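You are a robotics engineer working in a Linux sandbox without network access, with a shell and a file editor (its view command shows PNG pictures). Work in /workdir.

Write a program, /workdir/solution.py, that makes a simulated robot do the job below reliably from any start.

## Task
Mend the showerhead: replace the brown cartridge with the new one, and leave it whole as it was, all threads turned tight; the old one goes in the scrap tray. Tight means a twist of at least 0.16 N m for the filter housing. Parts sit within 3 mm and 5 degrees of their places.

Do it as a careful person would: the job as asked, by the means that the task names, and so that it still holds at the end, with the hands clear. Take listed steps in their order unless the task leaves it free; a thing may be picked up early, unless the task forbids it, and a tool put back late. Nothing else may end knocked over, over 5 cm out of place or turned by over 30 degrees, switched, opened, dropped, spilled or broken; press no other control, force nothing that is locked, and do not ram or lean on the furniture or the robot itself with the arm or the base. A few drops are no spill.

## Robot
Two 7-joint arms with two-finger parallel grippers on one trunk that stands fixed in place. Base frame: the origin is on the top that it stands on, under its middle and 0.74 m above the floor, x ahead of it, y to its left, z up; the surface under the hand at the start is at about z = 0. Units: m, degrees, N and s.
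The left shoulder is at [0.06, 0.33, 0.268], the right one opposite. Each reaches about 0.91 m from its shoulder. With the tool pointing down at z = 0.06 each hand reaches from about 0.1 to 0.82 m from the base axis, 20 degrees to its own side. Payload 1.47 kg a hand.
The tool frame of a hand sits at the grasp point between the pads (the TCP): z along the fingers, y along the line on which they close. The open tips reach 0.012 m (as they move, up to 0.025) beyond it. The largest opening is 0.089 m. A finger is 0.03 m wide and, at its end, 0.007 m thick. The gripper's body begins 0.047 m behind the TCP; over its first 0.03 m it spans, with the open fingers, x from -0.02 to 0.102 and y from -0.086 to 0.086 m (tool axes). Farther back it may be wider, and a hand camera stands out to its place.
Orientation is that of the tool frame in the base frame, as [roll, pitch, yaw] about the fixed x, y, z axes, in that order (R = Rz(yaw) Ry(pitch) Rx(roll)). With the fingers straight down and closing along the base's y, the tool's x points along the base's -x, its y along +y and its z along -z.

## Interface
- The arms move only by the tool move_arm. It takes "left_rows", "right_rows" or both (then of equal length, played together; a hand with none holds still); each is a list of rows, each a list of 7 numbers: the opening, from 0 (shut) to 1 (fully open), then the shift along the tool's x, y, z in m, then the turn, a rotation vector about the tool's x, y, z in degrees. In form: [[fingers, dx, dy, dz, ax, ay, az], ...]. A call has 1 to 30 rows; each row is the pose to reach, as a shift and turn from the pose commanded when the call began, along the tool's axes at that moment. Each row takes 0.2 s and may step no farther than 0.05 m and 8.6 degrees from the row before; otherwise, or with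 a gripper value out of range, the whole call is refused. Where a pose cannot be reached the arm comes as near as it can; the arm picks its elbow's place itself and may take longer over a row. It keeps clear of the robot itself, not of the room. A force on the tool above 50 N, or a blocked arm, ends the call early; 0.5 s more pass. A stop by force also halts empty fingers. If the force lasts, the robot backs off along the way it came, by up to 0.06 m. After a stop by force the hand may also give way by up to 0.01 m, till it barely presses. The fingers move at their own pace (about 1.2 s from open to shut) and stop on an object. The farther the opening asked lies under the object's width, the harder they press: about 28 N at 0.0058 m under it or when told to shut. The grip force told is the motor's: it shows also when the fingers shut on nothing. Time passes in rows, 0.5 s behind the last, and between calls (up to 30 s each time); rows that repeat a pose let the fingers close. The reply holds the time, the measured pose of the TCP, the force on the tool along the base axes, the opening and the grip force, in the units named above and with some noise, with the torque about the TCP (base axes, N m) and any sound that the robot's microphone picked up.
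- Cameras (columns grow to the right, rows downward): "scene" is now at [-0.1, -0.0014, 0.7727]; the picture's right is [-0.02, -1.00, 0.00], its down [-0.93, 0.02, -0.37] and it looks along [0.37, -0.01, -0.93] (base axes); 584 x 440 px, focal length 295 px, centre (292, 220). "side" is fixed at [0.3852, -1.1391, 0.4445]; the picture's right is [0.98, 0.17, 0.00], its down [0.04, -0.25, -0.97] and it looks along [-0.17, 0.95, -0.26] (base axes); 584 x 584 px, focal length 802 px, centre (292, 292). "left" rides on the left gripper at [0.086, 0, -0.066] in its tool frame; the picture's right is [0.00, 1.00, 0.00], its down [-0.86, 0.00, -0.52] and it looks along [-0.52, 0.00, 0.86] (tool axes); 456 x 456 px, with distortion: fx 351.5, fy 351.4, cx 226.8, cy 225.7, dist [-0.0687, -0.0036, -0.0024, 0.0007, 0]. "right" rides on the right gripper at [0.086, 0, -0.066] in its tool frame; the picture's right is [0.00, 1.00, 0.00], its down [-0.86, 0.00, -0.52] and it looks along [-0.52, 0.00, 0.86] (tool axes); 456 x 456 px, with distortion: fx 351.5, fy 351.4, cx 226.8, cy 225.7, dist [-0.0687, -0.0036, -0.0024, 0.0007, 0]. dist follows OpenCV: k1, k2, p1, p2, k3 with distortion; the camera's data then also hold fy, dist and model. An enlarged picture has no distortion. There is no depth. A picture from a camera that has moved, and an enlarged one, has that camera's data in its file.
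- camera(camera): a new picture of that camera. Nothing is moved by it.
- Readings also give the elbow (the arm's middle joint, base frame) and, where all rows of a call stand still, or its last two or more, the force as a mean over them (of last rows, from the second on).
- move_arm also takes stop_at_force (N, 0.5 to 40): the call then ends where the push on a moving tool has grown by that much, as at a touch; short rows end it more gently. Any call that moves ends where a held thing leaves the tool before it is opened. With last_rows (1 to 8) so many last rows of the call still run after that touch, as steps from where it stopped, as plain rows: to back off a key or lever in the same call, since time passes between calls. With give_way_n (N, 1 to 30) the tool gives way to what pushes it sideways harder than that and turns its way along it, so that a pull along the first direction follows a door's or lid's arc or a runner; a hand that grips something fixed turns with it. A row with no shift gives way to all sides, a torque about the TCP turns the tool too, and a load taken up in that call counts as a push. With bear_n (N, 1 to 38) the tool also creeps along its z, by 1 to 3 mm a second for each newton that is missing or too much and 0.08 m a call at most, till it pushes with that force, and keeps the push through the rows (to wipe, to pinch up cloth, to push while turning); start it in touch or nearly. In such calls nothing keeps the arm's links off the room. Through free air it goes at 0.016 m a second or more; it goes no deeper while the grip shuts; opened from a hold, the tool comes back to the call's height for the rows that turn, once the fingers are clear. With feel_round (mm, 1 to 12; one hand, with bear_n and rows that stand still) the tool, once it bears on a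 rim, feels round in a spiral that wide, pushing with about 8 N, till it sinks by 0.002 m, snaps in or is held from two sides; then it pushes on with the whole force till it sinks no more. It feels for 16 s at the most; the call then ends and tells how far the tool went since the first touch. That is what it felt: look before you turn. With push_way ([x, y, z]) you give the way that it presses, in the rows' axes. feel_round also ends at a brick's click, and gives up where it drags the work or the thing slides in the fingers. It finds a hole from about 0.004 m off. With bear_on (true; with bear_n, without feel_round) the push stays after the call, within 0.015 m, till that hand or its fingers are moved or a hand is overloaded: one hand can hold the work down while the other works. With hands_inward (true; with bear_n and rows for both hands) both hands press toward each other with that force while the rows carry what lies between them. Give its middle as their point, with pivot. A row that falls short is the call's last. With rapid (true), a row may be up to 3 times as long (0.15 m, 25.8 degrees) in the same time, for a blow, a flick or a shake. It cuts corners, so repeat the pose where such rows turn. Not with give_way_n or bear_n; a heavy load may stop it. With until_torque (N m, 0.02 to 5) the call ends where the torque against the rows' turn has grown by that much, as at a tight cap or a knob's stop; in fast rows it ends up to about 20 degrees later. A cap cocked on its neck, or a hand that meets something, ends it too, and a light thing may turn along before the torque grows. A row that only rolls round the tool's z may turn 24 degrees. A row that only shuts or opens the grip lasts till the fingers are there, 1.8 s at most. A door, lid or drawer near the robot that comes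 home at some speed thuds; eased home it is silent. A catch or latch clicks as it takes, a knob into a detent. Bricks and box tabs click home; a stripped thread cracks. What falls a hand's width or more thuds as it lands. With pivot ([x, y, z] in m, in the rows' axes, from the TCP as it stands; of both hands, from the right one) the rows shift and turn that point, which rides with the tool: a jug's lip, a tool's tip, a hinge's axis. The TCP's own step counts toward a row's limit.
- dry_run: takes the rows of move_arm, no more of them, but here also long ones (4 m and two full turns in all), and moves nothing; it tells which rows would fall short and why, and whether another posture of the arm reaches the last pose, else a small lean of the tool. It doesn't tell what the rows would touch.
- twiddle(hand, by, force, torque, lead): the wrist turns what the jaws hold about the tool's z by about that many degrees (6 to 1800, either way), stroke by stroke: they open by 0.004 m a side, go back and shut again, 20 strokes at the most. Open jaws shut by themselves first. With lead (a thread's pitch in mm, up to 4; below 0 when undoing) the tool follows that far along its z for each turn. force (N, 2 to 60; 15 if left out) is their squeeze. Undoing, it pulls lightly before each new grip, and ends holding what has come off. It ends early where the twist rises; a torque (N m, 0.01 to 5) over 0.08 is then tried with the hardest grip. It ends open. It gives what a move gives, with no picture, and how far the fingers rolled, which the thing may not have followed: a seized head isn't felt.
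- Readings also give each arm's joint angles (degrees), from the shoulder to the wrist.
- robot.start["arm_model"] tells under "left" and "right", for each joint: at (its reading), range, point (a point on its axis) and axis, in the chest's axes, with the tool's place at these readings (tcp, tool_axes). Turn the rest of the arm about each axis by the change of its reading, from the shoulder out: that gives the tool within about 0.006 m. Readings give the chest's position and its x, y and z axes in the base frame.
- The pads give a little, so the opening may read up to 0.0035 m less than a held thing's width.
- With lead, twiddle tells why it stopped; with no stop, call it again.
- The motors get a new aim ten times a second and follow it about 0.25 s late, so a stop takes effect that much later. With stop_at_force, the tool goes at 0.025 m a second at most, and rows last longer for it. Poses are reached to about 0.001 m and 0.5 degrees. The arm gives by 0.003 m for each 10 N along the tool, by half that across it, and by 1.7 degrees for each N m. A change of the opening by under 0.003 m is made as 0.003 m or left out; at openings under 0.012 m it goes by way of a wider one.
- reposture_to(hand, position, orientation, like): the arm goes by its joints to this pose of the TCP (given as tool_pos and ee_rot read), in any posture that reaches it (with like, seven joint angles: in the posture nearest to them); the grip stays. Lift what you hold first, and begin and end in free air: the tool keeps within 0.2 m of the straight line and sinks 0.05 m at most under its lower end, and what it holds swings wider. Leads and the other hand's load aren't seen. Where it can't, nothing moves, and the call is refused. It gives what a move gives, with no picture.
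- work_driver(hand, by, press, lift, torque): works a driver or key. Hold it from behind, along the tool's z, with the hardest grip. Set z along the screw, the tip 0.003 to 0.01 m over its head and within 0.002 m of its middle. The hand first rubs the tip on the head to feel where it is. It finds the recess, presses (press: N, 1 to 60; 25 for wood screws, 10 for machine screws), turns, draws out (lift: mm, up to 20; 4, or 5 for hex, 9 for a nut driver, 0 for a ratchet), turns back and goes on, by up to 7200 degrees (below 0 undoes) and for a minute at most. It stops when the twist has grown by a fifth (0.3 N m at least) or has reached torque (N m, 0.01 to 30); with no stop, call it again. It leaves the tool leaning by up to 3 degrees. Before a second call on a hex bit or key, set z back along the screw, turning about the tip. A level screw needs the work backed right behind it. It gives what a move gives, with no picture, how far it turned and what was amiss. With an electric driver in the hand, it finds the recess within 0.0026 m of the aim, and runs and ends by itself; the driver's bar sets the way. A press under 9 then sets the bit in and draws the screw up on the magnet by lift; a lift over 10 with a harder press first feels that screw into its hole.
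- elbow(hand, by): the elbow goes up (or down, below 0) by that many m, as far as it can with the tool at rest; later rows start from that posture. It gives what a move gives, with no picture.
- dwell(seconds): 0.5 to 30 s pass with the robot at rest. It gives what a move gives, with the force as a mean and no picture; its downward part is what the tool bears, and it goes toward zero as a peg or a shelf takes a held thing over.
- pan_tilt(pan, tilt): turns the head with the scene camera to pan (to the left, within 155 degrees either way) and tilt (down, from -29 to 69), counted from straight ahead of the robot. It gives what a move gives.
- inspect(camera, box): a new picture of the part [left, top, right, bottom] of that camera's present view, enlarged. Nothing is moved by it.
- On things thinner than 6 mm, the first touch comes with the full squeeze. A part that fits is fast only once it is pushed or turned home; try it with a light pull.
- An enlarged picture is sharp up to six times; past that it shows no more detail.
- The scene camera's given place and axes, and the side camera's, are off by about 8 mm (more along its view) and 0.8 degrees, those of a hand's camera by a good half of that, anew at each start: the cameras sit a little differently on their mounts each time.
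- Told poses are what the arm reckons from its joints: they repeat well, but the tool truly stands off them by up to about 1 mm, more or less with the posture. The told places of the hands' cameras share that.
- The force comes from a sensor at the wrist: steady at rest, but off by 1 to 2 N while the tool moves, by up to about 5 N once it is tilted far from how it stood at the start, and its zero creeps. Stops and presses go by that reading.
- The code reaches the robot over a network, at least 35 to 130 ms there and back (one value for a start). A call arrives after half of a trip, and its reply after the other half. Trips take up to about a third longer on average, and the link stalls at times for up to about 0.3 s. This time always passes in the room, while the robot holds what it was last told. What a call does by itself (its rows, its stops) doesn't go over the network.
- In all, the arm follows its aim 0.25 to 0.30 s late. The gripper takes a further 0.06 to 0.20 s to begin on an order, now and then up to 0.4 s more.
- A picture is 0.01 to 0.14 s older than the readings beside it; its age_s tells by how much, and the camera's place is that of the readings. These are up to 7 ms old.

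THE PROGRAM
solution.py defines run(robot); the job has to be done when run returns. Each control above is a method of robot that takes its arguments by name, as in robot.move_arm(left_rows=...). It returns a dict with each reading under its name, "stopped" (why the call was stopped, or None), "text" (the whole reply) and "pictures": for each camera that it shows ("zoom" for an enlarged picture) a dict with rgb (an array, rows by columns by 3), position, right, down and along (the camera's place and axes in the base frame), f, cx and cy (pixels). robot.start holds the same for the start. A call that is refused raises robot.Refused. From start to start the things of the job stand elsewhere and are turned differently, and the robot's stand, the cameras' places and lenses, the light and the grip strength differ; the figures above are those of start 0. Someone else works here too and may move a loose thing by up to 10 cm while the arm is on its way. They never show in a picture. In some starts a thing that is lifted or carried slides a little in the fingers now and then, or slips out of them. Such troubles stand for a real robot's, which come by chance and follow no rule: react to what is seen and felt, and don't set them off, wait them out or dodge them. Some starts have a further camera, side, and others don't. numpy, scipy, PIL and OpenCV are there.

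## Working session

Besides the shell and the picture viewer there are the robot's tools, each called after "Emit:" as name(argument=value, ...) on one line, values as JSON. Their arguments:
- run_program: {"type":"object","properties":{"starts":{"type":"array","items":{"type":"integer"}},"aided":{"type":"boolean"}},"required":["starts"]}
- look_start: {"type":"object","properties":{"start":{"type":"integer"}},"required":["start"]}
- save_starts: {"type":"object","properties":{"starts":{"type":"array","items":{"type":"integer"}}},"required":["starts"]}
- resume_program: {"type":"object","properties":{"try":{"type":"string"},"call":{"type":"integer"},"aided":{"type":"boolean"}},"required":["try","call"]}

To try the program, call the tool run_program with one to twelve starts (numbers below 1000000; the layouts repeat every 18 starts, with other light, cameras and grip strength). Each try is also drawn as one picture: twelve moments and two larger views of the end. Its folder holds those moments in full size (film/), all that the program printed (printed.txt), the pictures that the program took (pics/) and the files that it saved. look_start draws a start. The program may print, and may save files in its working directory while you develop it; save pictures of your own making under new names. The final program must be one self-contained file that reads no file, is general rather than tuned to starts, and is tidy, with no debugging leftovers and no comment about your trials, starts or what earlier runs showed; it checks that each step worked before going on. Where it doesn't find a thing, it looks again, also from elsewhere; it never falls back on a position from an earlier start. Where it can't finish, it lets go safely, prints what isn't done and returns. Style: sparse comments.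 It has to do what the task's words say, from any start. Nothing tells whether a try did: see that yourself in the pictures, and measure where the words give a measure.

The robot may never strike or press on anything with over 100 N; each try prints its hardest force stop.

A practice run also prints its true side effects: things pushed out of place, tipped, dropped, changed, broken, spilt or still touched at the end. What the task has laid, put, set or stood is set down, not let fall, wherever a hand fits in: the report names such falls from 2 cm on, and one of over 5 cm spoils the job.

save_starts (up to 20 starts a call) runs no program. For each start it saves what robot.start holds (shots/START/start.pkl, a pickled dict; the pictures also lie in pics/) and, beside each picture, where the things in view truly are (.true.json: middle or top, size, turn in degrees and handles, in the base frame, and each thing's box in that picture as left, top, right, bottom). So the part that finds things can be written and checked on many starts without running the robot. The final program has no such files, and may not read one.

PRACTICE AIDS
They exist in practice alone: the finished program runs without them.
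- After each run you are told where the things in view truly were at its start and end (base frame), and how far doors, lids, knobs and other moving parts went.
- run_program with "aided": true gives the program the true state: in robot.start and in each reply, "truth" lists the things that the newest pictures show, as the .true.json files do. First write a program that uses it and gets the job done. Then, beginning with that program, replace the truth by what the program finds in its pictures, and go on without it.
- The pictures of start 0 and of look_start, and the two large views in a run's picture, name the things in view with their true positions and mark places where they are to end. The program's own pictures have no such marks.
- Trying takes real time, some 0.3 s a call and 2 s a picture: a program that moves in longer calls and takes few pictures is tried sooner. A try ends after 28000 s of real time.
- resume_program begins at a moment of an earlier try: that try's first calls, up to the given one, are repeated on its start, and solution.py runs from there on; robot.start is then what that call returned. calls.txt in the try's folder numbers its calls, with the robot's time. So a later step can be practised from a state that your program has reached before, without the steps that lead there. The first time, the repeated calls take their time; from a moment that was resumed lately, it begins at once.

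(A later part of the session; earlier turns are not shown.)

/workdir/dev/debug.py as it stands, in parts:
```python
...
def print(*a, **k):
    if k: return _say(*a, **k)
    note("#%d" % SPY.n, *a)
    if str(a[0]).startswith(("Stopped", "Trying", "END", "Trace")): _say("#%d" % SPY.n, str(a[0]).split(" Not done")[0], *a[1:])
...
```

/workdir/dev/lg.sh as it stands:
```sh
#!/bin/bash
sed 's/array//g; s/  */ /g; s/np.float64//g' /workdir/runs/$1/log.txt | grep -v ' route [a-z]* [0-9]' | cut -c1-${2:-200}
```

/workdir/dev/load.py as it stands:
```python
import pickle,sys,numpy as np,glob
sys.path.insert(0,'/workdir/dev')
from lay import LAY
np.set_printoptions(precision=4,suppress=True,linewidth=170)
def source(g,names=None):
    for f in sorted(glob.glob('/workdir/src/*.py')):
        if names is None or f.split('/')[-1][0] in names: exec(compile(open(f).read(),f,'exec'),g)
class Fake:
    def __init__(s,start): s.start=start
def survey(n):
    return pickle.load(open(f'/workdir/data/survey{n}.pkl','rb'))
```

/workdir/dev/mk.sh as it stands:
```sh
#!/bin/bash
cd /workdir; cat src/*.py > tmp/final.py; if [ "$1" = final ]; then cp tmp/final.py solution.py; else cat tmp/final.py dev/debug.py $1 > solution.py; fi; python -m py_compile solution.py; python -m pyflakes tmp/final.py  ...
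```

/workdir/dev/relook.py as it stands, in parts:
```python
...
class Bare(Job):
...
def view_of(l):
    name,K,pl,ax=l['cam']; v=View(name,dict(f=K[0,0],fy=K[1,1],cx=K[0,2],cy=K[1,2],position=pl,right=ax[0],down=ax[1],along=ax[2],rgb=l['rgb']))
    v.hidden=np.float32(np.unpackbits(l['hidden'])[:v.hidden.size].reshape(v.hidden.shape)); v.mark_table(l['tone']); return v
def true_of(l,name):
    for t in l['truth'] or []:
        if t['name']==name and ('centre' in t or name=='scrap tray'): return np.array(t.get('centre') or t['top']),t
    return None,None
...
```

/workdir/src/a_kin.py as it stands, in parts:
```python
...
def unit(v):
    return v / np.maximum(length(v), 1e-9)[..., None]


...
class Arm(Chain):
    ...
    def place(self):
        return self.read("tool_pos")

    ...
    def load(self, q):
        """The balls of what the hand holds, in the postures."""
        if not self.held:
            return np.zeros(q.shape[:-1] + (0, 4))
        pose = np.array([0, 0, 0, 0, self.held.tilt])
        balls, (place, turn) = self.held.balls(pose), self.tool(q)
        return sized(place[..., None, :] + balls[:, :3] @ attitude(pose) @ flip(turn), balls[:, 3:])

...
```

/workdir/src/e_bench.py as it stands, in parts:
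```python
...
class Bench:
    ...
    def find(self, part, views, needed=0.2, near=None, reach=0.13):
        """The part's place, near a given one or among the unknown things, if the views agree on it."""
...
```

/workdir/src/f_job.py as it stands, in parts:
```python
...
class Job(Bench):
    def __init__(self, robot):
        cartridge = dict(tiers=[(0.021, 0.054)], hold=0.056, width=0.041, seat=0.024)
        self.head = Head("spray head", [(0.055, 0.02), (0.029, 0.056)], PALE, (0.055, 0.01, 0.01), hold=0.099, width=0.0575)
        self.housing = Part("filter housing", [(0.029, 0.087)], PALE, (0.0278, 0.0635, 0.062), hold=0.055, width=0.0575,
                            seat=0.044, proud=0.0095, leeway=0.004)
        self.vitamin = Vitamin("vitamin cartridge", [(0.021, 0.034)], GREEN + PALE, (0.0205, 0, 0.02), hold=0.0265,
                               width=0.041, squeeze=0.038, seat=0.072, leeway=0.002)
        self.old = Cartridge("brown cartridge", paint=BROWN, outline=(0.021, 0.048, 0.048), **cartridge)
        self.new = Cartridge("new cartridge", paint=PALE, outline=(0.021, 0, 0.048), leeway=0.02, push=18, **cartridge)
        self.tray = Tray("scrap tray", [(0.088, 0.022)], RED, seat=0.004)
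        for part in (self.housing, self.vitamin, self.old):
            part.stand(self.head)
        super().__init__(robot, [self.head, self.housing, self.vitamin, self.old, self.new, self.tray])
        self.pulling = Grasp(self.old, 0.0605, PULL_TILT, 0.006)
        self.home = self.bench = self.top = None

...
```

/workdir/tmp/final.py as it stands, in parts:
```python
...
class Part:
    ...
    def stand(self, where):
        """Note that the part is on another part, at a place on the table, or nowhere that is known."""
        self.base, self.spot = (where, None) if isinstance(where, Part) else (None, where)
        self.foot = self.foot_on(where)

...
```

```bash
cd /workdir; cat tmp/l2.py; cat dev/relook.py; cat dev/sim.py
```

```text
import sys; sys.path.insert(0,'/workdir/dev')
from relook import *
for name in ('filter housing','vitamin cartridge','new cartridge','spray head'):
  out=[]
  for f in sorted(glob.glob('/workdir/runs/03[12]_*/looks.pkl')):
    for l in pickle.load(open(f,'rb')):
        c,t=true_of(l,name)
        if l['name']!=name or c is None: continue
        b=Bare(); part=[p for p in b.parts if p.name==name][0]; v=view_of(l)
        for p in b.parts: p.stand(None)
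        r=b.find(part,[v],near=c[:2]); u=unit(v.place[:2]-c[:2])
        if r is None: out.append([v.place[2],99,99]); continue
        e=(r-c[:2])*1000; out.append([v.place[2],e@u,e[1]*u[0]-e[0]*u[1]])
        if name[0]=='f' : print(f[14:26],l['n'],np.round(out[-1],2),end='; ')
  o=np.array(out)
  for lo,hi in((0,.2),(.2,.3)):
    m=o[(o[:,0]>lo)&(o[:,0]<hi)&(o[:,1]<99)]; print('\n',name,lo,len(m),'toward cam %.1f+-%.1f side %.1f+-%.1f'%(m[:,1].mean(),m[:,1].std(),m[:,2].mean(),m[:,2].std()),'miss',(o[:,1]==99).sum(),end='')
  print()
"""re-run locate on saved looks: python dev/relook.py 'glob' [part name]"""
from load import *
import glob
g=globals(); source(g)
class Bare(Job):
    def __init__(s):
        orig=Bench.__init__; Bench.__init__=lambda self,r,parts:setattr(self,'parts',parts); Job.__init__(s,None); Bench.__init__=orig
        s.room=type('R',(),dict(top=np.ones(GRID.shape[:2],bool)))
def view_of(l):
    name,K,pl,ax=l['cam']; v=View(name,dict(f=K[0,0],fy=K[1,1],cx=K[0,2],cy=K[1,2],position=pl,right=ax[0],down=ax[1],along=ax[2],rgb=l['rgb']))
    v.hidden=np.float32(np.unpackbits(l['hidden'])[:v.hidden.size].reshape(v.hidden.shape)); v.mark_table(l['tone']); return v
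def true_of(l,name):
    for t in l['truth'] or []:
        if t['name']==name and ('centre' in t or name=='scrap tray'): return np.array(t.get('centre') or t['top']),t
    return None,None
if __name__=='__main__':
    rng=np.random.default_rng(0)
    for f in sorted(glob.glob(f'/workdir/runs/{sys.argv[1]}/looks.pkl')):
        out=[]
        for l in pickle.load(open(f,'rb')):
            for name in ([sys.argv[2]] if len(sys.argv)>2 else [l['name']]):
                if len(sys.argv)<4 and name!=l['name']: continue
                c,t=true_of(l,name)
                if c is None or l['tone'] is None: continue
                b=Bare(); part=[p for p in b.parts if p.name==name][0]
                if name not in('spray head','scrap tray') and c[2]>part.height*0.6: continue
                v=view_of(l)
                if not v.shows(at_height(c[:2],part.height)) and name!='spray head': continue
                for p in b.parts: p.stand(None)
                near=c[:2]+rng.normal(0,0.003,2); part.stand(near); ok=b.locate(part,[v],near=near)
                e=(part.place-c[:2])*1000
                out.append('#%d z%.2f %s'%(l['n'],v.place[2],'%.1f'%length(e) if ok else 'MISS'))
        print(f.split('/')[-2],'; '.join(out)[:1500])
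"""offline kinematic run of the whole job: python dev/sim.py n [n...]"""
from load import *
import time, fake, traceback
g=globals(); source(g)
T0=time.process_time()
class Kin:
    class Refused(Exception): pass
    def __init__(s,st,rd):
        s.start=st; s.ch={k:Chain(k,st['arm_model'][k]['range']) for k in('left','right')}
        s.q={k:np.array(rd[k+'_joint angles'],float) for k in s.ch}; s.n=0; s.rng=np.random.default_rng(1); s.gap={k:0.089 for k in s.ch}
    def reply(s):
        s.n+=1; r=dict(stopped=None,text='')
        for k,c in s.ch.items():
            p,R=c.tool(s.q[k]); r[k+'_tool_pos']=p; r[k+'_ee_rot']=Rotation.from_matrix(R).as_euler('xyz',degrees=True); r[k+'_joint angles']=s.q[k].copy()
            r[k+'_force']=np.zeros(3); r[k+'_ft_torque']=np.zeros(3); r[k+'_finger_gap']=s.gap[k]; r[k+'_grip_force']=28
        return r
    def move_arm(s,**k):
        for side,c in s.ch.items():
            rows=k.get(side+'_rows')
            if rows:
                p,R=c.tool(s.q[side])
                for row in rows:
                    R2=R@Rotation.from_rotvec(row[4:],degrees=True).as_matrix()
                    pose=np.array([*(p+R@row[1:4]),math.degrees(math.atan2(R2[0,1],-R2[1,1])),math.degrees(math.atan2(-R2[2,0],-R2[2,2]))])
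                    for _ in range(2): s.q[side]=c.follow(s.q[side],pose)
                    if c.slack(s.q[side])<2: print('   !! joint limit',side,s.q[side].round())
        return s.reply()
    def reposture_to(s,hand,position,orientation,like):
        c=s.ch[hand]; q=np.array(like); p,R=c.tool(q)
        s.q[hand]=q; return s.reply()
    def dwell(s,**k): return s.reply()
def wrapm(cls,name,after):
    f=getattr(cls,name)
    def h(self,*a,**k):
        t=time.process_time(); r=f(self,*a,**k); after(self,a,r,time.process_time()-t); return r
    setattr(cls,name,h)
V=len(sys.argv)>1 and sys.argv[-1]=='v'
def routed(s,a,r,t):
    if r is None or t>1.5: print('   route',a[0].side,None if r is None else len(r),'%.1fs'%t,a[0].q.round(),np.array(a[1])[:1].round(),len(a[1]))
    if r is None: pickle.dump((N,[x.q for x in s.arms],[(p.place,p.foot) for p in s.parts],a[0].side,a[1]),open('/workdir/tmp/fail_%d_%d.pkl'%(N,s.arms[0].robot.n),'wb'))
wrapm(Planner,'route',routed)
wrapm(Planner,'transfer',lambda s,a,r,t: (V or t>8 or not r or r.ease[0]<0.006) and print('  transfer',a[0].name,r and (r.arm.side,getattr(r.where,'name',r.where),'tilt',r.held.tilt,'swing'*bool(r.onward),'ease %.3f'%r.ease[0]),'%.1fs'%t))
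def land(a,z,f,d=0): a.level(z); return z
Arm.land=land; Arm.bear=lambda *a:True
def grip(a,o):
    a.opening=o; a.robot.gap[a.side]=o if o>0.045 else 0.0575; a.call('dwell'); return a.robot.gap[a.side]
Arm.grip=grip; Arm.holds=True; Bench.look=lambda *a:None; Bench.find=lambda *a,**k:1; Vitamin.hub=lambda *a:1; Bench.sight=lambda *a,**k:True
_p=print
def print(*a,**k):
    if a and isinstance(a[0],str) and a[0] in('landed','break','fork','gap','pull','pulled','home','snug','tight'): return
    _p(*a,flush=True,**k)
def job_for(n):
    global N; N=n
    st,rd,arms,room,Vs=fake.world(g,n)
    robot=Kin(st,st); job=Job(robot); job.call('dwell')
    for a in job.arms: a.tare()
    def survey(wanted):
        job.room=room
        for p in wanted: p.stand(np.array(LAY[n][p.name]))
        room.clear([(p.place,p.radius) for p in wanted])
        job.planner=Planner(job.arms,room,job.parts)
        for a in job.arms: job.rise(a,0.325)
        t=time.process_time(); job.planner.chart(); V and print('chart',len(job.planner.places),time.process_time()-t)
    job.survey=survey
    return job
if __name__=='__main__':
  for n in [int(x) for x in sys.argv[1:] if x!='v']:
    t=time.process_time(); job=job_for(n); print('== layout',n)
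    job.screw_on=lambda: job.release(job.over_housing()[0])
    job.unscrew=lambda:(job.make_room(),print('  bench',job.home,job.bench),job.screw_on())
    try:
        for name,step in job.steps():
            if V: print(' ',name)
            step()
        print('   done %.0fs'%(time.process_time()-t))
    except Trouble as e: print('   FAILED',name,e)
```

```bash
cd /workdir; cat > tmp/l3.py <<'E'
import sys; sys.path.insert(0,'/workdir/dev')
from relook import *
opts={'filter housing':[(0.0278,0.0635,0.062),(0.0278,0.060,0.059),(0.0278,0.058,0.060),(0.0285,0.060,0.060),(0.0278,0.066,0.065)],
'vitamin cartridge':[(0.0205,0,0.02),(0.0205,0,0.022),(0.0205,0,0.018),(0.021,0,0.02)]}
L=[l for f in sorted(glob.glob('/workdir/runs/03[12]_*/looks.pkl')) for l in pickle.load(open(f,'rb'))]
for name,os_ in opts.items():
 ls=[(l,view_of(l)) for l in L if l['name']==name and true_of(l,name)[0] is not None]
 for ol in os_:
  out=[]
  for l,v in ls:
        c,t=true_of(l,name)
        b=Bare(); part=[p for p in b.parts if p.name==name][0]; part.outline=ol
        for p in b.parts: p.stand(None)
        r=b.find(part,[v],near=c[:2]); u=unit(v.place[:2]-c[:2])
        if r is None: out.append([v.place[2],99,99]); continue
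        e=(r-c[:2])*1000; out.append([v.place[2],e@u,e[1]*u[0]-e[0]*u[1]])
  o=np.array(out); print(name,ol,end=' ')
  for lo,hi in((0,.2),(.2,.3)):
    m=o[(o[:,0]>lo)&(o[:,0]<hi)&(o[:,1]<99)]; print('|',len(m),'toward %.1f+-%.1f side %.1f+-%.1f'%(m[:,1].mean(),m[:,1].std(),m[:,2].mean(),m[:,2].std()),'miss',(o[:,1]==99).sum(),end='')
  print()
E
python tmp/l3.py; ls tmp/sim_*.txt
```

```text
filter housing (0.0278, 0.0635, 0.062) | 6 toward 1.7+-0.6 side -0.3+-1.0 miss 0| 10 toward 1.8+-0.7 side -0.0+-1.0 miss 0
filter housing (0.0278, 0.06, 0.059) | 6 toward 0.1+-0.5 side -0.4+-1.2 miss 0| 10 toward 0.5+-0.8 side -0.0+-1.2 miss 0
filter housing (0.0278, 0.058, 0.06) | 6 toward -0.7+-0.4 side -0.4+-1.3 miss 0| 10 toward 0.3+-0.6 side -0.0+-1.2 miss 0
filter housing (0.0285, 0.06, 0.06) | 6 toward -0.5+-0.5 side -0.3+-1.1 miss 0| 10 toward 0.5+-0.6 side -0.2+-1.0 miss 0
filter housing (0.0278, 0.066, 0.065) | 6 toward 2.9+-0.6 side -0.3+-0.9 miss 0| 10 toward 2.7+-0.6 side -0.1+-1.0 miss 0
vitamin cartridge (0.0205, 0, 0.02) | 6 toward -1.1+-0.8 side 0.1+-1.1 miss 0| 10 toward -0.2+-1.1 side 0.8+-0.7 miss 0
vitamin cartridge (0.0205, 0, 0.022) | 6 toward -0.2+-0.9 side -0.1+-1.3 miss 0| 10 toward -0.4+-0.8 side 0.3+-1.2 miss 0
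vitamin cartridge (0.0205, 0, 0.018) | 6 toward -1.2+-1.8 side -0.2+-1.4 miss 0| 10 toward 0.1+-1.6 side 0.5+-1.0 miss 0
vitamin cartridge (0.021, 0, 0.02) | 6 toward -1.2+-0.9 side -0.1+-1.3 miss 0| 10 toward -0.9+-0.8 side 0.4+-1.2 miss 0
tmp/sim_0.txt
tmp/sim_1.txt
tmp/sim_2.txt
```

```bash
cd /workdir; sed -i 's/(0.0278, 0.0635, 0.062)/(0.0278, 0.0595, 0.059)/; s/(0.0205, 0, 0.02), hold/(0.0205, 0, 0.022), hold/' src/f_job.py; dev/mk.sh; sleep 560; cat tmp/sim_*.txt | cut -c1-150
```

```text
1636 tmp/final.py
== layout 0
  bench None [ 0.208 -0.071]
   route left 5 2.7s [  52.   55.   49.   53.  -39.   85. -127.] [[  64.   11.   84.  101.    4.   91. -132.]] 12
   route left 6 4.0s [  34.   40.  120.  134.  -46.   64. -132.] [[ 76.  20.  27. 111. -43.  87. -36.]] 1
  transfer new cartridge ('left', array([ 0.1 , -0.17]), 'tilt', 30, 'swing', 'ease 0.015') 15.3s
   done 55s
== layout 1
  bench [ 0.159 -0.202] [ 0.25 -0.11]
   route left 5 1.6s [  17.   54.   88.  100.  -54.   82. -150.] [[  34.   40.  120.  134.  -46.   64. -132.]] 12
   route left None 3.9s [  51.   42.  133.  129.  -19.   93. -132.] [[ 37.  34.  70. 114. -67.  95. -36.]] 1
   route left None 3.8s [  51.   42.  133.  129.  -19.   93. -132.] [[ 37.  34.  70. 114. -67.  95. -36.]] 1
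Trying again: the left arm found no route.
   route left 5 2.3s [  51.   42.  133.  129.  -19.   93. -132.] [[ 92.  15.   4. 116. -46.  73. -48.]] 1
   route left 5 2.5s [ 92.  15.   4. 116. -46.  73. -48.] [[ 61.  12. -43.  98.   1.  83. -36.]] 12
   done 101s
== layout 10
  bench [0.187 0.247] [0.16 0.1 ]
   route right None 3.9s [ 26.  17.  71. 116. -19.  60.  82.] [[ 46. -18.  87. 102.  -4.  65.  60.]] 12
   done 95s
== layout 11
  bench None [ 0.161 -0.027]
   route left None 4.0s [ 29.  50.  53.  77. -14. 109.  36.] [[ 96. -21.  42. 105.  17.  95.  36.]] 12
   done 29s
== layout 12
  bench [0.123 0.178] [0.19 0.04]
   route right None 3.9s [ 26.   1.  63. 123.  -1.  57.  42.] [[ 77. -10.  59. 102.  -5. 102. -36.]] 4
   route right None 3.9s [ 26. -17.  43. 136.  14.  57. -72.] [[ 77. -10.  59. 102.  -5. 102. -36.]] 5
   done 55s
== layout 13
   route left None 4.2s [  28.   10.   13.   86.   -2.   84. -138.] [[  81.  -13.   67.   99.   14.   91. -156.]] 12
  bench [ 0.195 -0.346] [0.25 0.13]
   route left None 4.1s [-28. -28.  28. 124.  39.  78. -84.] [[ 26. -29.  89.  96.  13.  86. -84.]] 12
   route left None 3.9s [-35. -27.  20. 118.  22.  80. -60.] [[ 98. -15.  45. 122.  14.  68. -60.]] 11
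   route left None 4.0s [ 95.   5. -58. 103.   1.  78. 132.] [[ 86. -10.  56. 122. -12.  80. 132.]] 12
   route left None 4.0s [ 95.   5. -58. 103.   1.  78. 132.] [[ 86. -10.  56. 122. -12.  80. 132.]] 12
   route left None 3.8s [ 95.   5. -58. 103.   1.  78. 132.] [[-17. -28.  94. 131.  -5.  79. -48.]] 1
Trying again: the two hands did not get to the brown cartridge.
   route left None 3.9s [-11. -27.  87. 129.  -7.  83. -49.] [[  4. -28. 123.  91.  10.  82. -60.]] 12
   route left None 4.0s [-63. -15.  87.  99.   4.  89. -60.] [[-24. -13. 103. 130. -17.  82. -36.]] 1
Trying again: the two hands did not get to the brown cartridge.
   route left 5 2.2s [-15.  -4.  97. 128. -23.  89. -31.] [[  7.  10. 138. 116.   2.  67. -60.]] 12
   route left None 3.9s [ 26.  16. 139. 114. -36.  80. -84.] [[-18.  10. 107. 136. -36.  88. -24.]] 1
   route left None 3.9s [ 26.  16. 139. 114. -36.  80. -84.] [[-18.  10. 107. 136. -36.  88. -24.]] 1
Trying again: the left arm found no route.
   route left None 3.9s [ 26.  16. 139. 114. -36.  80. -84.] [[-20. -49.  45. 150.  44.  84.  36.]] 1
   route left None 4.0s [ 26.  16. 139. 114. -36.  80. -84.] [[-20. -49.  45. 150.  44.  84.  36.]] 1
Trying again: the left arm found no route.
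   route left None 4.0s [ 26.  16. 139. 114. -36.  80. -84.] [[ -53.  -27.   66.  137. -137.  -68. -132.]] 1
   route left 4 3.1s [ 26.  16. 139. 114. -36.  80. -84.] [[ -53.  -27.   66.  137. -137.  -68. -132.]] 1
   route left None 4.1s [ -59.  -40.  106.  102. -123.  -73. -101.] [[  30.  -27.   94.  112. -153.  -75.  -12.]] 12
   route left None 4.2s [ 98.  -6. -52. 102. -19.  86. 108.] [[ 79. -11.  70. 105. -18.  75.  84.]] 12
   route left None 4.1s [ 98.  -6. -52. 102. -19.  86. 108.] [[ 79. -11.  70. 105. -18.  75.  84.]] 40
   route left None 4.0s [ 71.  18. -43.  89. -18.  73.  84.] [[ 76.  -7.  57. 104.  -2.  69.  36.]] 12
   route left None 3.9s [ 71.  18. -43.  89. -18.  73.  84.] [[ 76.  -7.  57. 104.  -2.  69.  36.]] 40
   route left None 4.0s [ 71.  18. -43.  89. -18.  73.  84.] [[ 76.  -7.  57. 104.  -2.  69.  36.]] 12
   done 126s
== layout 14
  bench [0.207 0.291] [0.22 0.28]
   done 36s
== layout 15
  bench [0.169 0.213] [ 0.34 -0.11]
   route right None 3.7s [-22. -35.  55. 141.  31.  64.  96.] [[ 34. -11. 103.  98.  -9.  81. -84.]] 3
   route right None 3.9s [ 92.   8. -49.  92.  20.  75. -60.] [[ 67.   3.  67. 111.  27.  62. -84.]] 12
   route right None 3.8s [-19. -29.  20. 126.   5.  57.  12.] [[-22. -29.  92. 134. -13.  66. -60.]] 1
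Trying again: the two hands did not get to the brown cartridge.
   route right None 4.1s [-16. -28.  85. 132. -14.  70. -62.] [[  5. -24. 109.  96.  30.  73. -60.]] 12
   route right 6 2.6s [ -38.  -49.   18.  129.   19.  104. -132.] [[-26. -14.  98. 133. -26.  71. -48.]] 1
   route right None 4.3s [-26. -14.  98. 133. -27.  71. -48.] [[ 40.  11. 105. 119.  -8.  62. -60.]] 12
   route right None 4.2s [-44. -36.  37. 126.  15.  93. -36.] [[ 34. -11. 103.  98.  -9.  81. -84.]] 3
   route right 5 2.0s [-44. -36.  37. 126.  15.  93. -36.] [[  5. -24. 109.  96.  30.  73. -60.]] 37
   done 106s
== layout 16
  bench None [0.214 0.213]
   route left 7 1.6s [133. -50.  32. 137.  19.  81.  36.] [[ 137.   31. -138.  149. -146.  -69. -144.]] 1
   done 30s
== layout 17
  bench None [0.079 0.144]
   route left None 4.5s [-130.   38.  122.  110.  -20.   99.   60.] [[ 80.   5.  65. 108.   9.  87.  36.]] 12
   done 21s
== layout 2
  bench [0.155 0.225] [ 0.16 -0.14]
   route right None 4.1s [ -23.  -52.   65.  139. -148.  -72.   79.] [[  95.  -10.   41.  114. -153.  -75.   84.]] 4
   route right None 4.3s [ 34.  -2.   9. 108.   0.  75.  36.] [[ 77. -10.  59. 102.  -5. 102. -36.]] 4
   route right None 4.7s [ 97.   6. -73. 108.  -5.  94. 156.] [[-103.   10. -121.  102.   -5.  102.  -36.]] 1
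   route left 8 2.0s [ 16.  19.  76. 116. -36.  68. -60.] [[  70.   26. -144.  147. -146.  -62. -120.]] 1
   route right None 3.5s [ 49.   7.  -8. 124.  13.  93.  12.] [[ 97.  -8.  44. 103.  -5.  98. -36.]] 5
   done 75s
== layout 3
  bench None [ 0.109 -0.151]
   done 21s
== layout 4
  bench [0.198 0.268] [0.22 0.13]
   done 33s
== layout 5
  bench None [0.049 0.172]
  transfer brown cartridge ('right', 'scrap tray', 'tilt', 15.0, 'swing', 'ease 0.004') 0.1s
   route left None 3.8s [-65.  51. 109. 150. -12.  85.  60.] [[ 99. -43.  47. 124.  36.  89.  84.]] 4
   done 55s
== layout 6
  bench None [ 0.181 -0.111]
   done 28s
== layout 7
  bench None [0.128 0.04 ]
   done 25s
== layout 8
  transfer new cartridge ('left', array([-0.02, -0.17]), 'tilt', 15, 'swing', 'ease 0.004') 20.5s
  bench None [0.112 0.174]
  transfer filter housing ('right', array([-0.05,  0.16]), 'tilt', 0, '', 'ease 0.008') 17.5s
   route left None 3.8s [-112.   25.  132.  151.    9.   83.   36.] [[ 78. -35.  61. 133.  27.  42.  12.]] 12
  transfer new cartridge ('left', array([0.25, 0.19]), 'tilt', 15, '', 'ease 0.004') 6.8s
   route right None 3.8s [ 65.  52.  12.  51.  -1.  66. 144.] [[ 80.  14.  67. 106. -26.  79. 132.]] 12
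  transfer new cartridge ('left', array([0.25, 0.19]), 'tilt', 15, '', 'ease 0.004') 4.8s
   done 86s
== layout 9
  bench None [ 0.157 -0.002]
   done 34s
```

Emit:
run_program(starts=[19,20,21,23,24,26], aided=true)

```text
start 19: the program ran to its end; ended at 1003 s after 755 calls; force stops 0; side effects: none; picture: runs/034_start19/film.png
truly, at the start (base frame, m): spray head middle [0.159, -0.202, 0.028], turned -75.0 degrees; new cartridge middle [0.246, -0.527, 0.027], turned -54.0 degrees; filter housing middle [0.159, -0.202, 0.088], turned -75.0 degrees; scrap tray top [0.171, 0.067, 0.004], turned -119.0 degrees; pen pot middle [0.365, 0.03, 0.05], turned -97.0 degrees; leaflet middle [0.475, -0.295, 0.133], turned -95.0 degrees; scrap tray middle [0.171, 0.067, 0.011], turned -119.0 degrees; pen pot middle [0.585, 0.33, 0.05], turned -99.0 degrees
truly, at the end (base frame, m): spray head middle [0.159, -0.2, 0.028], turned -66.0 degrees; new cartridge middle [0.16, -0.2, 0.051], turned 38.0 degrees; vitamin cartridge middle [0.16, -0.201, 0.084], turned -82.0 degrees; strainer middle [0.16, -0.201, 0.098], turned -84.0 degrees; filter housing middle [0.159, -0.2, 0.088], turned 21.0 degrees; brown cartridge middle [0.173, 0.066, 0.031], turned 6.0 degrees; scrap tray top [0.171, 0.067, 0.004], turned -119.0 degrees; pen pot middle [0.365, 0.03, 0.05], turned -97.0 degrees; scrap tray middle [0.171, 0.067, 0.011], turned -119.0 degrees; leaflet middle [0.475, -0.295, 0.133], turned -95.0 degrees
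#407 Trying again: the new cartridge slipped out of the fingers.

start 20: the program ran to its end; ended at 1033 s after 678 calls; force stops 0; side effects: none; picture: runs/034_start20/film.png
truly, at the start (base frame, m): spray head middle [0.155, 0.225, 0.028], turned -91.0 degrees; new cartridge middle [0.247, 0.025, 0.027], turned -167.0 degrees; filter housing middle [0.155, 0.225, 0.088], turned -91.0 degrees; scrap tray top [0.226, 0.478, 0.004], turned -87.0 degrees; pen pot middle [0.365, 0.53, 0.05], turned -97.0 degrees; leaflet middle [0.418, 0.227, 0.133], turned -89.0 degrees; scrap tray middle [0.226, 0.478, 0.011], turned -87.0 degrees
truly, at the end (base frame, m): spray head middle [0.219, -0.141, 0.028], turned -178.0 degrees; new cartridge middle [0.22, -0.142, 0.051], turned 172.0 degrees; filter housing middle [0.219, -0.141, 0.088], turned -27.0 degrees; brown cartridge middle [0.227, 0.482, 0.031], turned 47.0 degrees; scrap tray top [0.226, 0.478, 0.004], turned -87.0 degrees
#654 Trying again: the right arm found no route.
#660 Trying again: the right arm found no route.
#666 Trying again: the right arm found no route.
#672 Stopped: the right arm found no route.

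start 21: the program ran to its end; ended at 1053 s after 815 calls; force stops 0; side effects: none; picture: runs/034_start21/film.png
truly, at the start (base frame, m): spray head middle [0.109, -0.151, 0.028], turned -122.0 degrees; new cartridge middle [0.254, -0.403, 0.027], turned 122.0 degrees; filter housing middle [0.109, -0.151, 0.088], turned -122.0 degrees; scrap tray top [0.211, 0.051, 0.004], turned -57.0 degrees; pen pot middle [0.365, 0.03, 0.05], turned -97.0 degrees; leaflet middle [0.469, -0.258, 0.133], turned -96.0 degrees; scrap tray middle [0.211, 0.051, 0.011], turned -57.0 degrees; pen pot middle [0.585, 0.33, 0.05], turned -99.0 degrees
truly, at the end (base frame, m): spray head middle [0.107, -0.148, 0.028], turned -132.0 degrees; new cartridge middle [0.107, -0.149, 0.051], turned -3.0 degrees; filter housing middle [0.107, -0.148, 0.088], turned 64.0 degrees; brown cartridge middle [0.212, 0.049, 0.031], turned -4.0 degrees; scrap tray middle [0.211, 0.051, 0.011], turned -57.0 degrees; pen pot middle [0.365, 0.03, 0.05], turned -97.0 degrees; leaflet middle [0.469, -0.258, 0.133], turned -96.0 degrees
#220 Trying again: the two hands did not get to the brown cartridge.
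#317 Trying again: the new cartridge slipped out of the fingers.

start 23: the program ran to its end; ended at 768 s after 437 calls; force stops 0; side effects: none; picture: runs/034_start23/film.png
truly, at the start (base frame, m): spray head middle [0.049, 0.172, 0.028], turned -120.0 degrees; new cartridge middle [0.154, 0.02, 0.027], turned -168.0 degrees; filter housing middle [0.049, 0.172, 0.088], turned -120.0 degrees; scrap tray top [0.29, 0.368, 0.004], turned -118.0 degrees; pen pot middle [0.421, 0.187, 0.05], turned -142.0 degrees; scrap tray middle [0.29, 0.368, 0.011], turned -118.0 degrees; leaflet middle [0.278, -0.091, 0.133], turned -140.0 degrees
truly, at the end (base frame, m): spray head middle [0.22, 0.161, 0.028], turned -98.0 degrees; new cartridge middle [0.123, 0.037, 0.027], turned -168.0 degrees; filter housing middle [0.07, 0.159, 0.044], turned 62.0 degrees; scrap tray top [0.29, 0.368, 0.004], turned -118.0 degrees; pen pot middle [0.421, 0.187, 0.05], turned -142.0 degrees; leaflet middle [0.278, -0.091, 0.133], turned -140.0 degrees; scrap tray middle [0.29, 0.368, 0.011], turned -118.0 degrees
#336 Trying again: the new cartridge has moved.
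#353 Trying again: the new cartridge has moved.
#390 Trying again: the new cartridge has moved.
#426 Stopped: the right arm could not make way.

start 24: the program ran to its end; ended at 502 s after 267 calls; force stops 0; side effects: none; picture: runs/034_start24/film.png
truly, at the start (base frame, m): spray head middle [0.181, -0.111, 0.028], turned -30.0 degrees; new cartridge middle [0.183, -0.36, 0.027], turned -92.0 degrees; filter housing middle [0.181, -0.111, 0.088], turned -30.0 degrees; scrap tray top [0.125, 0.106, 0.004], turned -95.0 degrees; leaflet middle [0.471, -0.222, 0.133], turned -98.0 degrees; pen pot middle [0.365, 0.13, 0.05], turned -97.0 degrees; face tissues box middle [0.585, -0.73, 0.06], turned -81.0 degrees
truly, at the end (base frame, m): spray head middle [0.179, -0.112, 0.028], turned -13.0 degrees; new cartridge middle [0.183, -0.36, 0.027], turned -92.0 degrees; vitamin cartridge middle [0.251, -0.229, 0.012], turned -85.0 degrees; strainer middle [0.251, -0.229, 0.026], turned -85.0 degrees; filter housing middle [0.04, -0.139, 0.044], turned 119.0 degrees; brown cartridge middle [0.179, -0.117, 0.077], turned -6.0 degrees; scrap tray top [0.125, 0.106, 0.004], turned -95.0 degrees; scrap tray middle [0.125, 0.106, 0.011], turned -95.0 degrees; leaflet middle [0.471, -0.222, 0.133], turned -98.0 degrees; pen pot middle [0.365, 0.13, 0.05], turned -97.0 degrees
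#224 Trying again: the brown cartridge slipped out of the fingers.
#249 Trying again: no hand can get at the brown cartridge.
#253 Trying again: no hand can get at the brown cartridge.
#257 Trying again: no hand can get at the brown cartridge.
#261 Stopped: no hand can get at the brown cartridge.

start 26: the simulator could not run this start; take another
```

```bash
cd /workdir; dev/lg.sh 034_start24 220 | tail -50
```

```text
#32 locate spray head right [ 0.183 -0.111] err [2. 0.] z 0.492 0
#32 locate scrap tray right [0.126 0.103] err [ 1. -3.] z 0.492 None
#32 locate new cartridge right [ 0.1822 -0.3604] err [-0.8 -0.4] z 0.492 0
#32 transfer new cartridge ('right', ([ 0.19, -0.44]), 'tilt', 15, '', 'ease 0.010', ([308., 308., 308., 310., 312., 312., 312.]), ([0.19 , 0.0575, 0.0725, 0.0725, 0.0725, 0.0575, 0.19 ])) 5.3s
#32 bench None [ 0.183 -0.111] 7.3s
#43 begin left [ 0.1827 -0.111 0.19 -119.9998 0.1 ] dq 0.0 ease 0.058 150
#44 locate spray head left [ 0.18 -0.1118] err [-1. -0.8] z 0.256 0
#48 locate spray head left [ 0.1806 -0.112 ] err [-0.4 -1. ] z 0.227 0
#64 land left None z 0.0840 d 0.7 [-1.7 6.7 19.3]
#66 twist -0.07 yaw -70.5 [ 2.3 2.2 18.4]
#112 transfer filter housing ('left', ([ 0.04, -0.14]), 'tilt', 0, '', 'ease 0.022', ([ 0., 0., 0., -12., -24., -24., -24.]), ([0.19 , 0.1085, 0.176 , 0.176 , 0.176 , 0.055 , 0.19 ])) 4.6s
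#121 begin left [ 0.1808 -0.1126 0.1895 0.5 0.1 ] dq 3.0 ease 0.022 None
#122 locate spray head left [ 0.1808 -0.1126] err [ 1.8 -0.6] z 0.256 0
#126 locate spray head left [ 0.1808 -0.1118] err [1.8 0.2] z 0.233 0
#129 transfer filter housing ('left', ([ 0.04, -0.14]), 'tilt', 0, '', 'ease 0.031', ([ 0., 0., -12., -24., -24., -24.]), ([0.1085, 0.176 , 0.176 , 0.176 , 0.055 , 0.19 ])) 0.1s
#142 land left filter housing z 0.0550 d 0.2 [0.3 1. 3.2]
#146 locate filter housing left [ 0.0417 -0.1392] err [ 1.7 -0.2] z 0.257 0
#146 transfer vitamin cartridge ('left', ([ 0.25, -0.23]), 'tilt', 0, '', 'ease 0.030', ([312., 312., 312., 276., 240., 240., 240.]), ([0.19 , 0.0985, 0.1195, 0.1195, 0.1195, 0.0265, 0.19 ])) 0.8s
#152 begin left [ 0.1803 -0.1118 0.1895 -48. 0.1 ] dq 2.0 ease 0.030 None
#153 locate spray head left [ 0.1808 -0.113 ] err [ 1.8 -1. ] z 0.256 0
#155 locate spray head left [ 0.1804 -0.1128] err [ 1.4 -0.8] z 0.205 0
#160 transfer vitamin cartridge ('left', ([ 0.25, -0.23]), 'tilt', 0, '', 'ease 0.030', ([ -48., -48., -84., -120., -120., -120.]), ([0.0985, 0.1195, 0.1195, 0.1195, 0.0265, 0.19 ])) 0.0s
#176 land left vitamin cartridge z 0.0265 d -0.5 [0.2 0.4 3.6]
#180 locate vitamin cartridge left [ 0.2518 -0.231 ] err [ 0.8 -2. ] z 0.257 0
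#193 begin right [ 0.1749 -0.115 0.19 -156.2259 15. ] dq 3.0 ease 0.026 None
#194 locate spray head right [ 0.1784 -0.1116] err [-0.6 0.4] z 0.227 0
#202 begin left [ 0.2531 -0.0598 0.16 35.9477 44.8011] dq 2.0 ease 0.026 None
#203 locate spray head right [ 0.1784 -0.112 ] err [-0.6 0. ] z 0.227 0
#213 land left None z 0.0425 d -1.4 [ 0.3 -0.3 7. ]
 #222 move_arm ['stopped in row 1 (right hand): the held thing left the tool; the commanded pose is now the measured one']
#224 Trying again: the brown cartridge slipped out of the fingers.
#228 transfer brown cartridge ('right', 'scrap tray', 'tilt', 0, '', 'ease 0.026', ([ 84., 84., 84., 138., 192., 192., 192.]), ([0.19 , 0.056, 0.127, 0.127, 0.127, 0.06 , 0.19 ])) 3.9s
#248 begin right [ 0.1729 -0.1149 0.1902 84.1 0.6 ] dq 1.0 ease 0.026 None
#249 locate brown cartridge right [ 0.1754 -0.15 ] err [ -3.6 -33. ] z 0.251 12
#249 transfer brown cartridge None 22.3s
#249 Trying again: no hand can get at the brown cartridge.
#253 transfer brown cartridge None 24.6s
#253 Trying again: no hand can get at the brown cartridge.
#257 transfer brown cartridge None 27.4s
#257 Trying again: no hand can get at the brown cartridge.
#261 transfer brown cartridge None 25.6s
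#261 Stopped: no hand can get at the brown cartridge. Not done: put the brown cartridge in the scrap tray; put in the new cartridge; press the new cartridge home; put back the vitamin cartridge and the strainer; put on t
```

View /workdir/runs/034_start24/film.png

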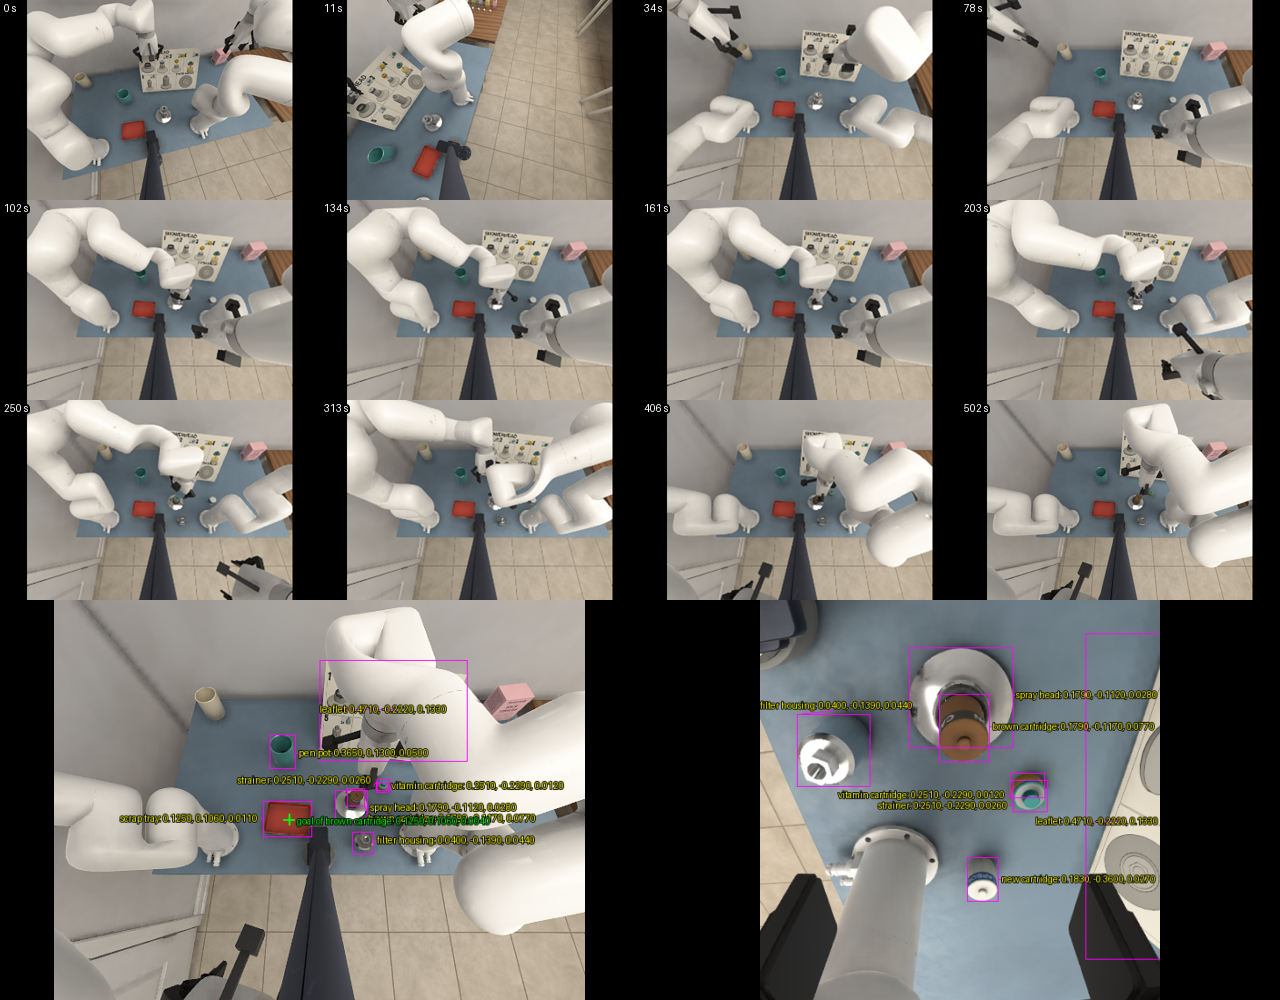

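```bash
cd /workdir; dev/lg.sh 034_start19 190 | awk '/^#3[5-9][0-9]|^#4[0-9][0-9]/{p=1} /^#5[0-9][0-9]/{p=0} p'; echo; dev/lg.sh 034_start21 190 | awk '/^#(19|2[0-9]|3[0-9]|4[0-2])[0-9] /{p=1} /^#4[3-9][0-9]/{p=0} p'
```

```text
#352 land left None z 0.0425 d -0.8 [-0.4 1.9 7.1]
#365 transfer brown cartridge ('right', 'scrap tray', 'tilt', 15.0, '', 'ease 0.015', ([263., 263., 300., 336., 336., 336.]), ([0.165 , 0.1315, 0.1315, 0.1315, 0.0645, 0.19 ])) 0.1s
#378 locate scrap tray right [0.174 0.0655] err [ 3. -1.5] z 0.172 None
 held brown cartridge back,side,z [ -6.5 0.6 -33.8] tilt 0
#385 land right brown cartridge z 0.0645 d 0.4 [-0.2 -0.3 3.7]
#389 locate brown cartridge right [0.1746 0.0653] err [ 1.6 -0.7] z 0.232 0
#389 transfer new cartridge ('right', 'spray head', 'tilt', 0, '', 'ease 0.025', ([132., 132., 132., 198., 264., 264., 264.]), ([0.19 , 0.056, 0.127, 0.127, 0.127, 0.08 , 0.19 ])) 0.4s
#396 begin right [ 0.2458 -0.5275 0.1904 131.9 -0.1 ] dq 1.0 ease 0.025 None
#397 locate new cartridge right [ 0.2462 -0.5268] err [0.2 0.2] z 0.258 0
#399 locate new cartridge right [ 0.2466 -0.5266] err [0.6 0.4] z 0.162 0
#402 transfer new cartridge ('right', 'spray head', 'tilt', 0, '', 'ease 0.025', ([132., 132., 198., 264., 264., 264.]), ([0.056, 0.127, 0.127, 0.127, 0.08 , 0.19 ])) 0.1s
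 #407 move_arm ['stopped in row 9 (right hand): the held thing left the tool; the commanded pose is now the measured one']
#407 Trying again: the new cartridge slipped out of the fingers.
#411 transfer new cartridge ('right', 'spray head', 'tilt', 0, '', 'ease 0.020', ([204., 204., 204., 222., 240., 240., 240.]), ([0.19 , 0.056, 0.127, 0.127, 0.127, 0.08 , 0.19 ])) 0.4s
#413 begin right [ 0.2486 -0.4074 0.1902 203.9002 0.1 ] dq 4.0 ease 0.020 None
#414 locate new cartridge right [ 0.2519 -0.4129] err [-0.1 -0.9] z 0.257 0
#418 locate new cartridge right [ 0.2515 -0.4127] err [-0.5 -0.7] z 0.163 0
#423 transfer new cartridge ('right', 'spray head', 'tilt', 0, '', 'ease 0.022', ([204., 204., 222., 240., 240., 240.]), ([0.056, 0.127, 0.127, 0.127, 0.08 , 0.19 ])) 0.1s
#434 locate spray head right [ 0.251 -0.2891] err [-0. -0.1] z 0.193 0
 held new cartridge back,side,z [ 0.1 0.5 -29.5] tilt 1
#441 land right new cartridge z 0.0800 d 0.1 [-3.3 -1.2 19.5]
#450 begin right [ 0.2506 -0.2883 0.1904 240.0005 -0.1 ] dq 5.0 ease 0.026 None
#451 locate spray head right [ 0.251 -0.2893] err [-0. -0.3] z 0.257 0
#458 land right None z 0.1025 d -0.4 [-1.1 -0.2 14.2]
#461 transfer vitamin cartridge ('left', 'spray head', 'tilt', 0, '', 'ease 0.024', ([ 48., 48., 48., -12., -72., -72., -72.]), ([0.19 , 0.0265, 0.1195, 0.1195, 0.1195, 0.0985, 0.19 ])) 2.4s
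#473 begin left [ 0.1286 -0.1729 0.1903 407.6 0.1 ] dq 1.0 ease 0.024 None
#474 locate vitamin cartridge left [ 0.1294 -0.1729] err [ 0.4 -1.9] z 0.260 0
#478 locate vitamin cartridge left [ 0.1288 -0.1723] err [-0.2 -1.3] z 0.136 0
#483 transfer vitamin cartridge ('left', 'spray head', 'tilt', 0, '', 'ease 0.026', ([408., 408., 348., 288., 288., 288.]), ([0.0265, 0.1195, 0.1195, 0.1195, 0.0985, 0.19 ])) 0.1s
#489 locate spray head left [ 0.2488 -0.2897] err [-2.2 -0.7] z 0.189 0
 held vitamin cartridge back,side,z [ 0.8 0.7 -14.7] tilt 1
#497 land left vitamin cartridge z 0.0985 d 4.7 [0.6 1.3 2.6]

#195 land left vitamin cartridge z 0.0265 d 0.2 [-0.5 0.8 4. ]
#201 locate vitamin cartridge left [ 0.2192 -0.1703] err [ 1.2 -1.3] z 0.266 0
#208 begin left [ 0.1053 -0.1541 0.1901 -156.3259 15. ] dq 1.0 ease 0.023 None
#209 locate spray head left [ 0.1076 -0.1522] err [-2.4 -1.2] z 0.240 0
#209 route right None 3.8s
#220 begin right [ 0.1932 -0.1151 0.1602 24.3 45.1 ] dq 3.0 ease 0.023 None
#220 Trying again: the two hands did not get to the brown cartridge.
#233 begin right [ 0.1017 -0.1531 0.1903 -167.6756 14.6002] dq 6.0 ease 0.013 None
#234 locate spray head right [ 0.1092 -0.1524] err [-0.8 -1.4] z 0.229 0
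#241 begin left [ 0.1894 -0.1157 0.1606 23.9588 44.9002] dq 0.0 ease 0.013 None
#242 locate spray head right [ 0.1088 -0.152 ] err [-1.2 -1. ] z 0.229 0
#253 land left None z 0.0425 d -0.6 [0.1 0. 7.1]
#264 transfer brown cartridge ('right', 'scrap tray', 'tilt', 15.0, 'swing', 'ease 0.022', ([-168., -168.]), ([0.1647, 0.19 ])) 0.4s
#271 REFUSED reposture_to it found no way there; nothing moved right L [-23.0, -26.2, 22.9, 111.4, 16.7, 97.0, 60.2] R [110.6, -26.9, -12.9, 150.3, 119.7, -34.3, 113.2] like [92.6, -23.9, -6
#273 REFUSED reposture_to it found no way there; nothing moved right L [-23.0, -26.2, 22.9, 111.4, 16.7, 97.0, 60.2] R [84.8, -18.1, -25.4, 141.6, 100.5, -8.1, 112.3] like [74.1, -18.0, -14.
#274 REFUSED reposture_to it found no way there; nothing moved right L [-23.0, -26.2, 22.9, 111.4, 16.7, 97.0, 60.2] R [84.8, -18.1, -25.4, 141.6, 100.5, -8.1, 112.3] like [74.4, -25.0, 7.0,
#281 begin right [ 0.2128 0.0327 0.1902 -60.0489 14.8001] dq 2.0 ease 0.033 None
#282 locate scrap tray right [0.2115 0.0495] err [ 0.5 -1.5] z 0.230 None
 held brown cartridge back,side,z [ -6. 0.2 -35.2] tilt 4
#289 land right brown cartridge z 0.0645 d 3.4 [-0.2 0.4 3. ]
#294 locate brown cartridge right [0.2115 0.0473] err [-0.5 -1.7] z 0.229 0
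#294 transfer new cartridge ('right', 'spray head', 'tilt', 0, 'swing', 'ease 0.021', ([324., 324., 324.]), ([0.19 , 0.056, 0.19 ])) 2.0s
#307 begin right [ 0.2566 -0.402 0.1899 -36.0005 0.1 ] dq 4.0 ease 0.021 None
#308 locate new cartridge right [ 0.254 -0.4034] err [ 0. -0.4] z 0.252 0
#312 locate new cartridge right [ 0.2534 -0.4028] err [-0.6 0.2] z 0.159 0
#315 transfer new cartridge ('right', 'spray head', 'tilt', 0, 'swing', 'ease 0.021', ([-36., -36.]), ([0.056, 0.19 ])) 0.3s
 #317 move_arm ['stopped in row 6 (right hand): the held thing left the tool; the commanded pose is now the measured one']
#317 Trying again: the new cartridge slipped out of the fingers.
#321 transfer new cartridge ('right', 'spray head', 'tilt', 0, 'swing', 'ease 0.021', ([324., 324., 324.]), ([0.19 , 0.056, 0.19 ])) 1.7s
#325 begin right [ 0.2531 -0.4034 0.1897 -35.499 -0.2 ] dq 6.0 ease 0.021 None
#326 locate new cartridge right [ 0.2779 -0.4119] err [-0.1 -0.9] z 0.253 0
#326 transfer new cartridge ('right', 'spray head', 'tilt', 0, 'swing', 'ease 0.014', ([324., 324., 324.]), ([0.19 , 0.056, 0.19 ])) 1.7s
#330 begin right [ 0.2774 -0.4117 0.1903 -36.1 0.2 ] dq 2.0 ease 0.014 None
#331 locate new cartridge right [ 0.2779 -0.4117] err [-0.1 -0.7] z 0.252 0
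#334 locate new cartridge right [ 0.2769 -0.4113] err [-1.1 -0.3] z 0.160 0
#337 transfer new cartridge ('right', 'spray head', 'tilt', 0, 'swing', 'ease 0.016', ([-36., -36.]), ([0.056, 0.19 ])) 0.3s
#356 begin right [ 0.1088 -0.1522 0.1894 167.8998 -0.1 ] dq 6.0 ease 0.021 None
#357 locate spray head right [ 0.1088 -0.1516] err [-1.2 -0.6] z 0.252 0
 held new cartridge back,side,z [ 3. -0.6 -29.4] tilt 4
#365 land right new cartridge z 0.0800 d 30.5 [ 2.5 -3.7 17.3]
#372 land right new cartridge z 0.0800 d 28.4 [ 4.3 -2.3 16.7]
#378 land right new cartridge z 0.0800 d 31.0 [ 2.6 -1.5 18.1]
#385 land right new cartridge z 0.0800 d 30.9 [ 0.2 -3.6 18.5]
#391 land right new cartridge z 0.0800 d 31.1 [ 1.8 0.7 16.2]
#398 land right new cartridge z 0.0800 d 29.4 [ 3.7 2.4 16.3]
#404 land right new cartridge z 0.0800 d 29.2 [ 3. -5.6 18.8]
#409 land right new cartridge z 0.0800 d 32.0 [-0.5 -4.6 15.9]
#415 land right new cartridge z 0.0800 d 30.5 [ 3.1 -0.2 17.4]
#420 land right new cartridge z 0.0800 d 30.8 [ 2.2 -3.9 16.1]
#425 land right new cartridge z 0.0800 d 27.5 [ 1.1 -3.3 15.8]
#427 transfer new cartridge ('right', ([ 0.28, -0.11]), 'tilt', 0, 'swing', 'ease 0.032', ([168.]), ([0.1894])) 0.6s
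```

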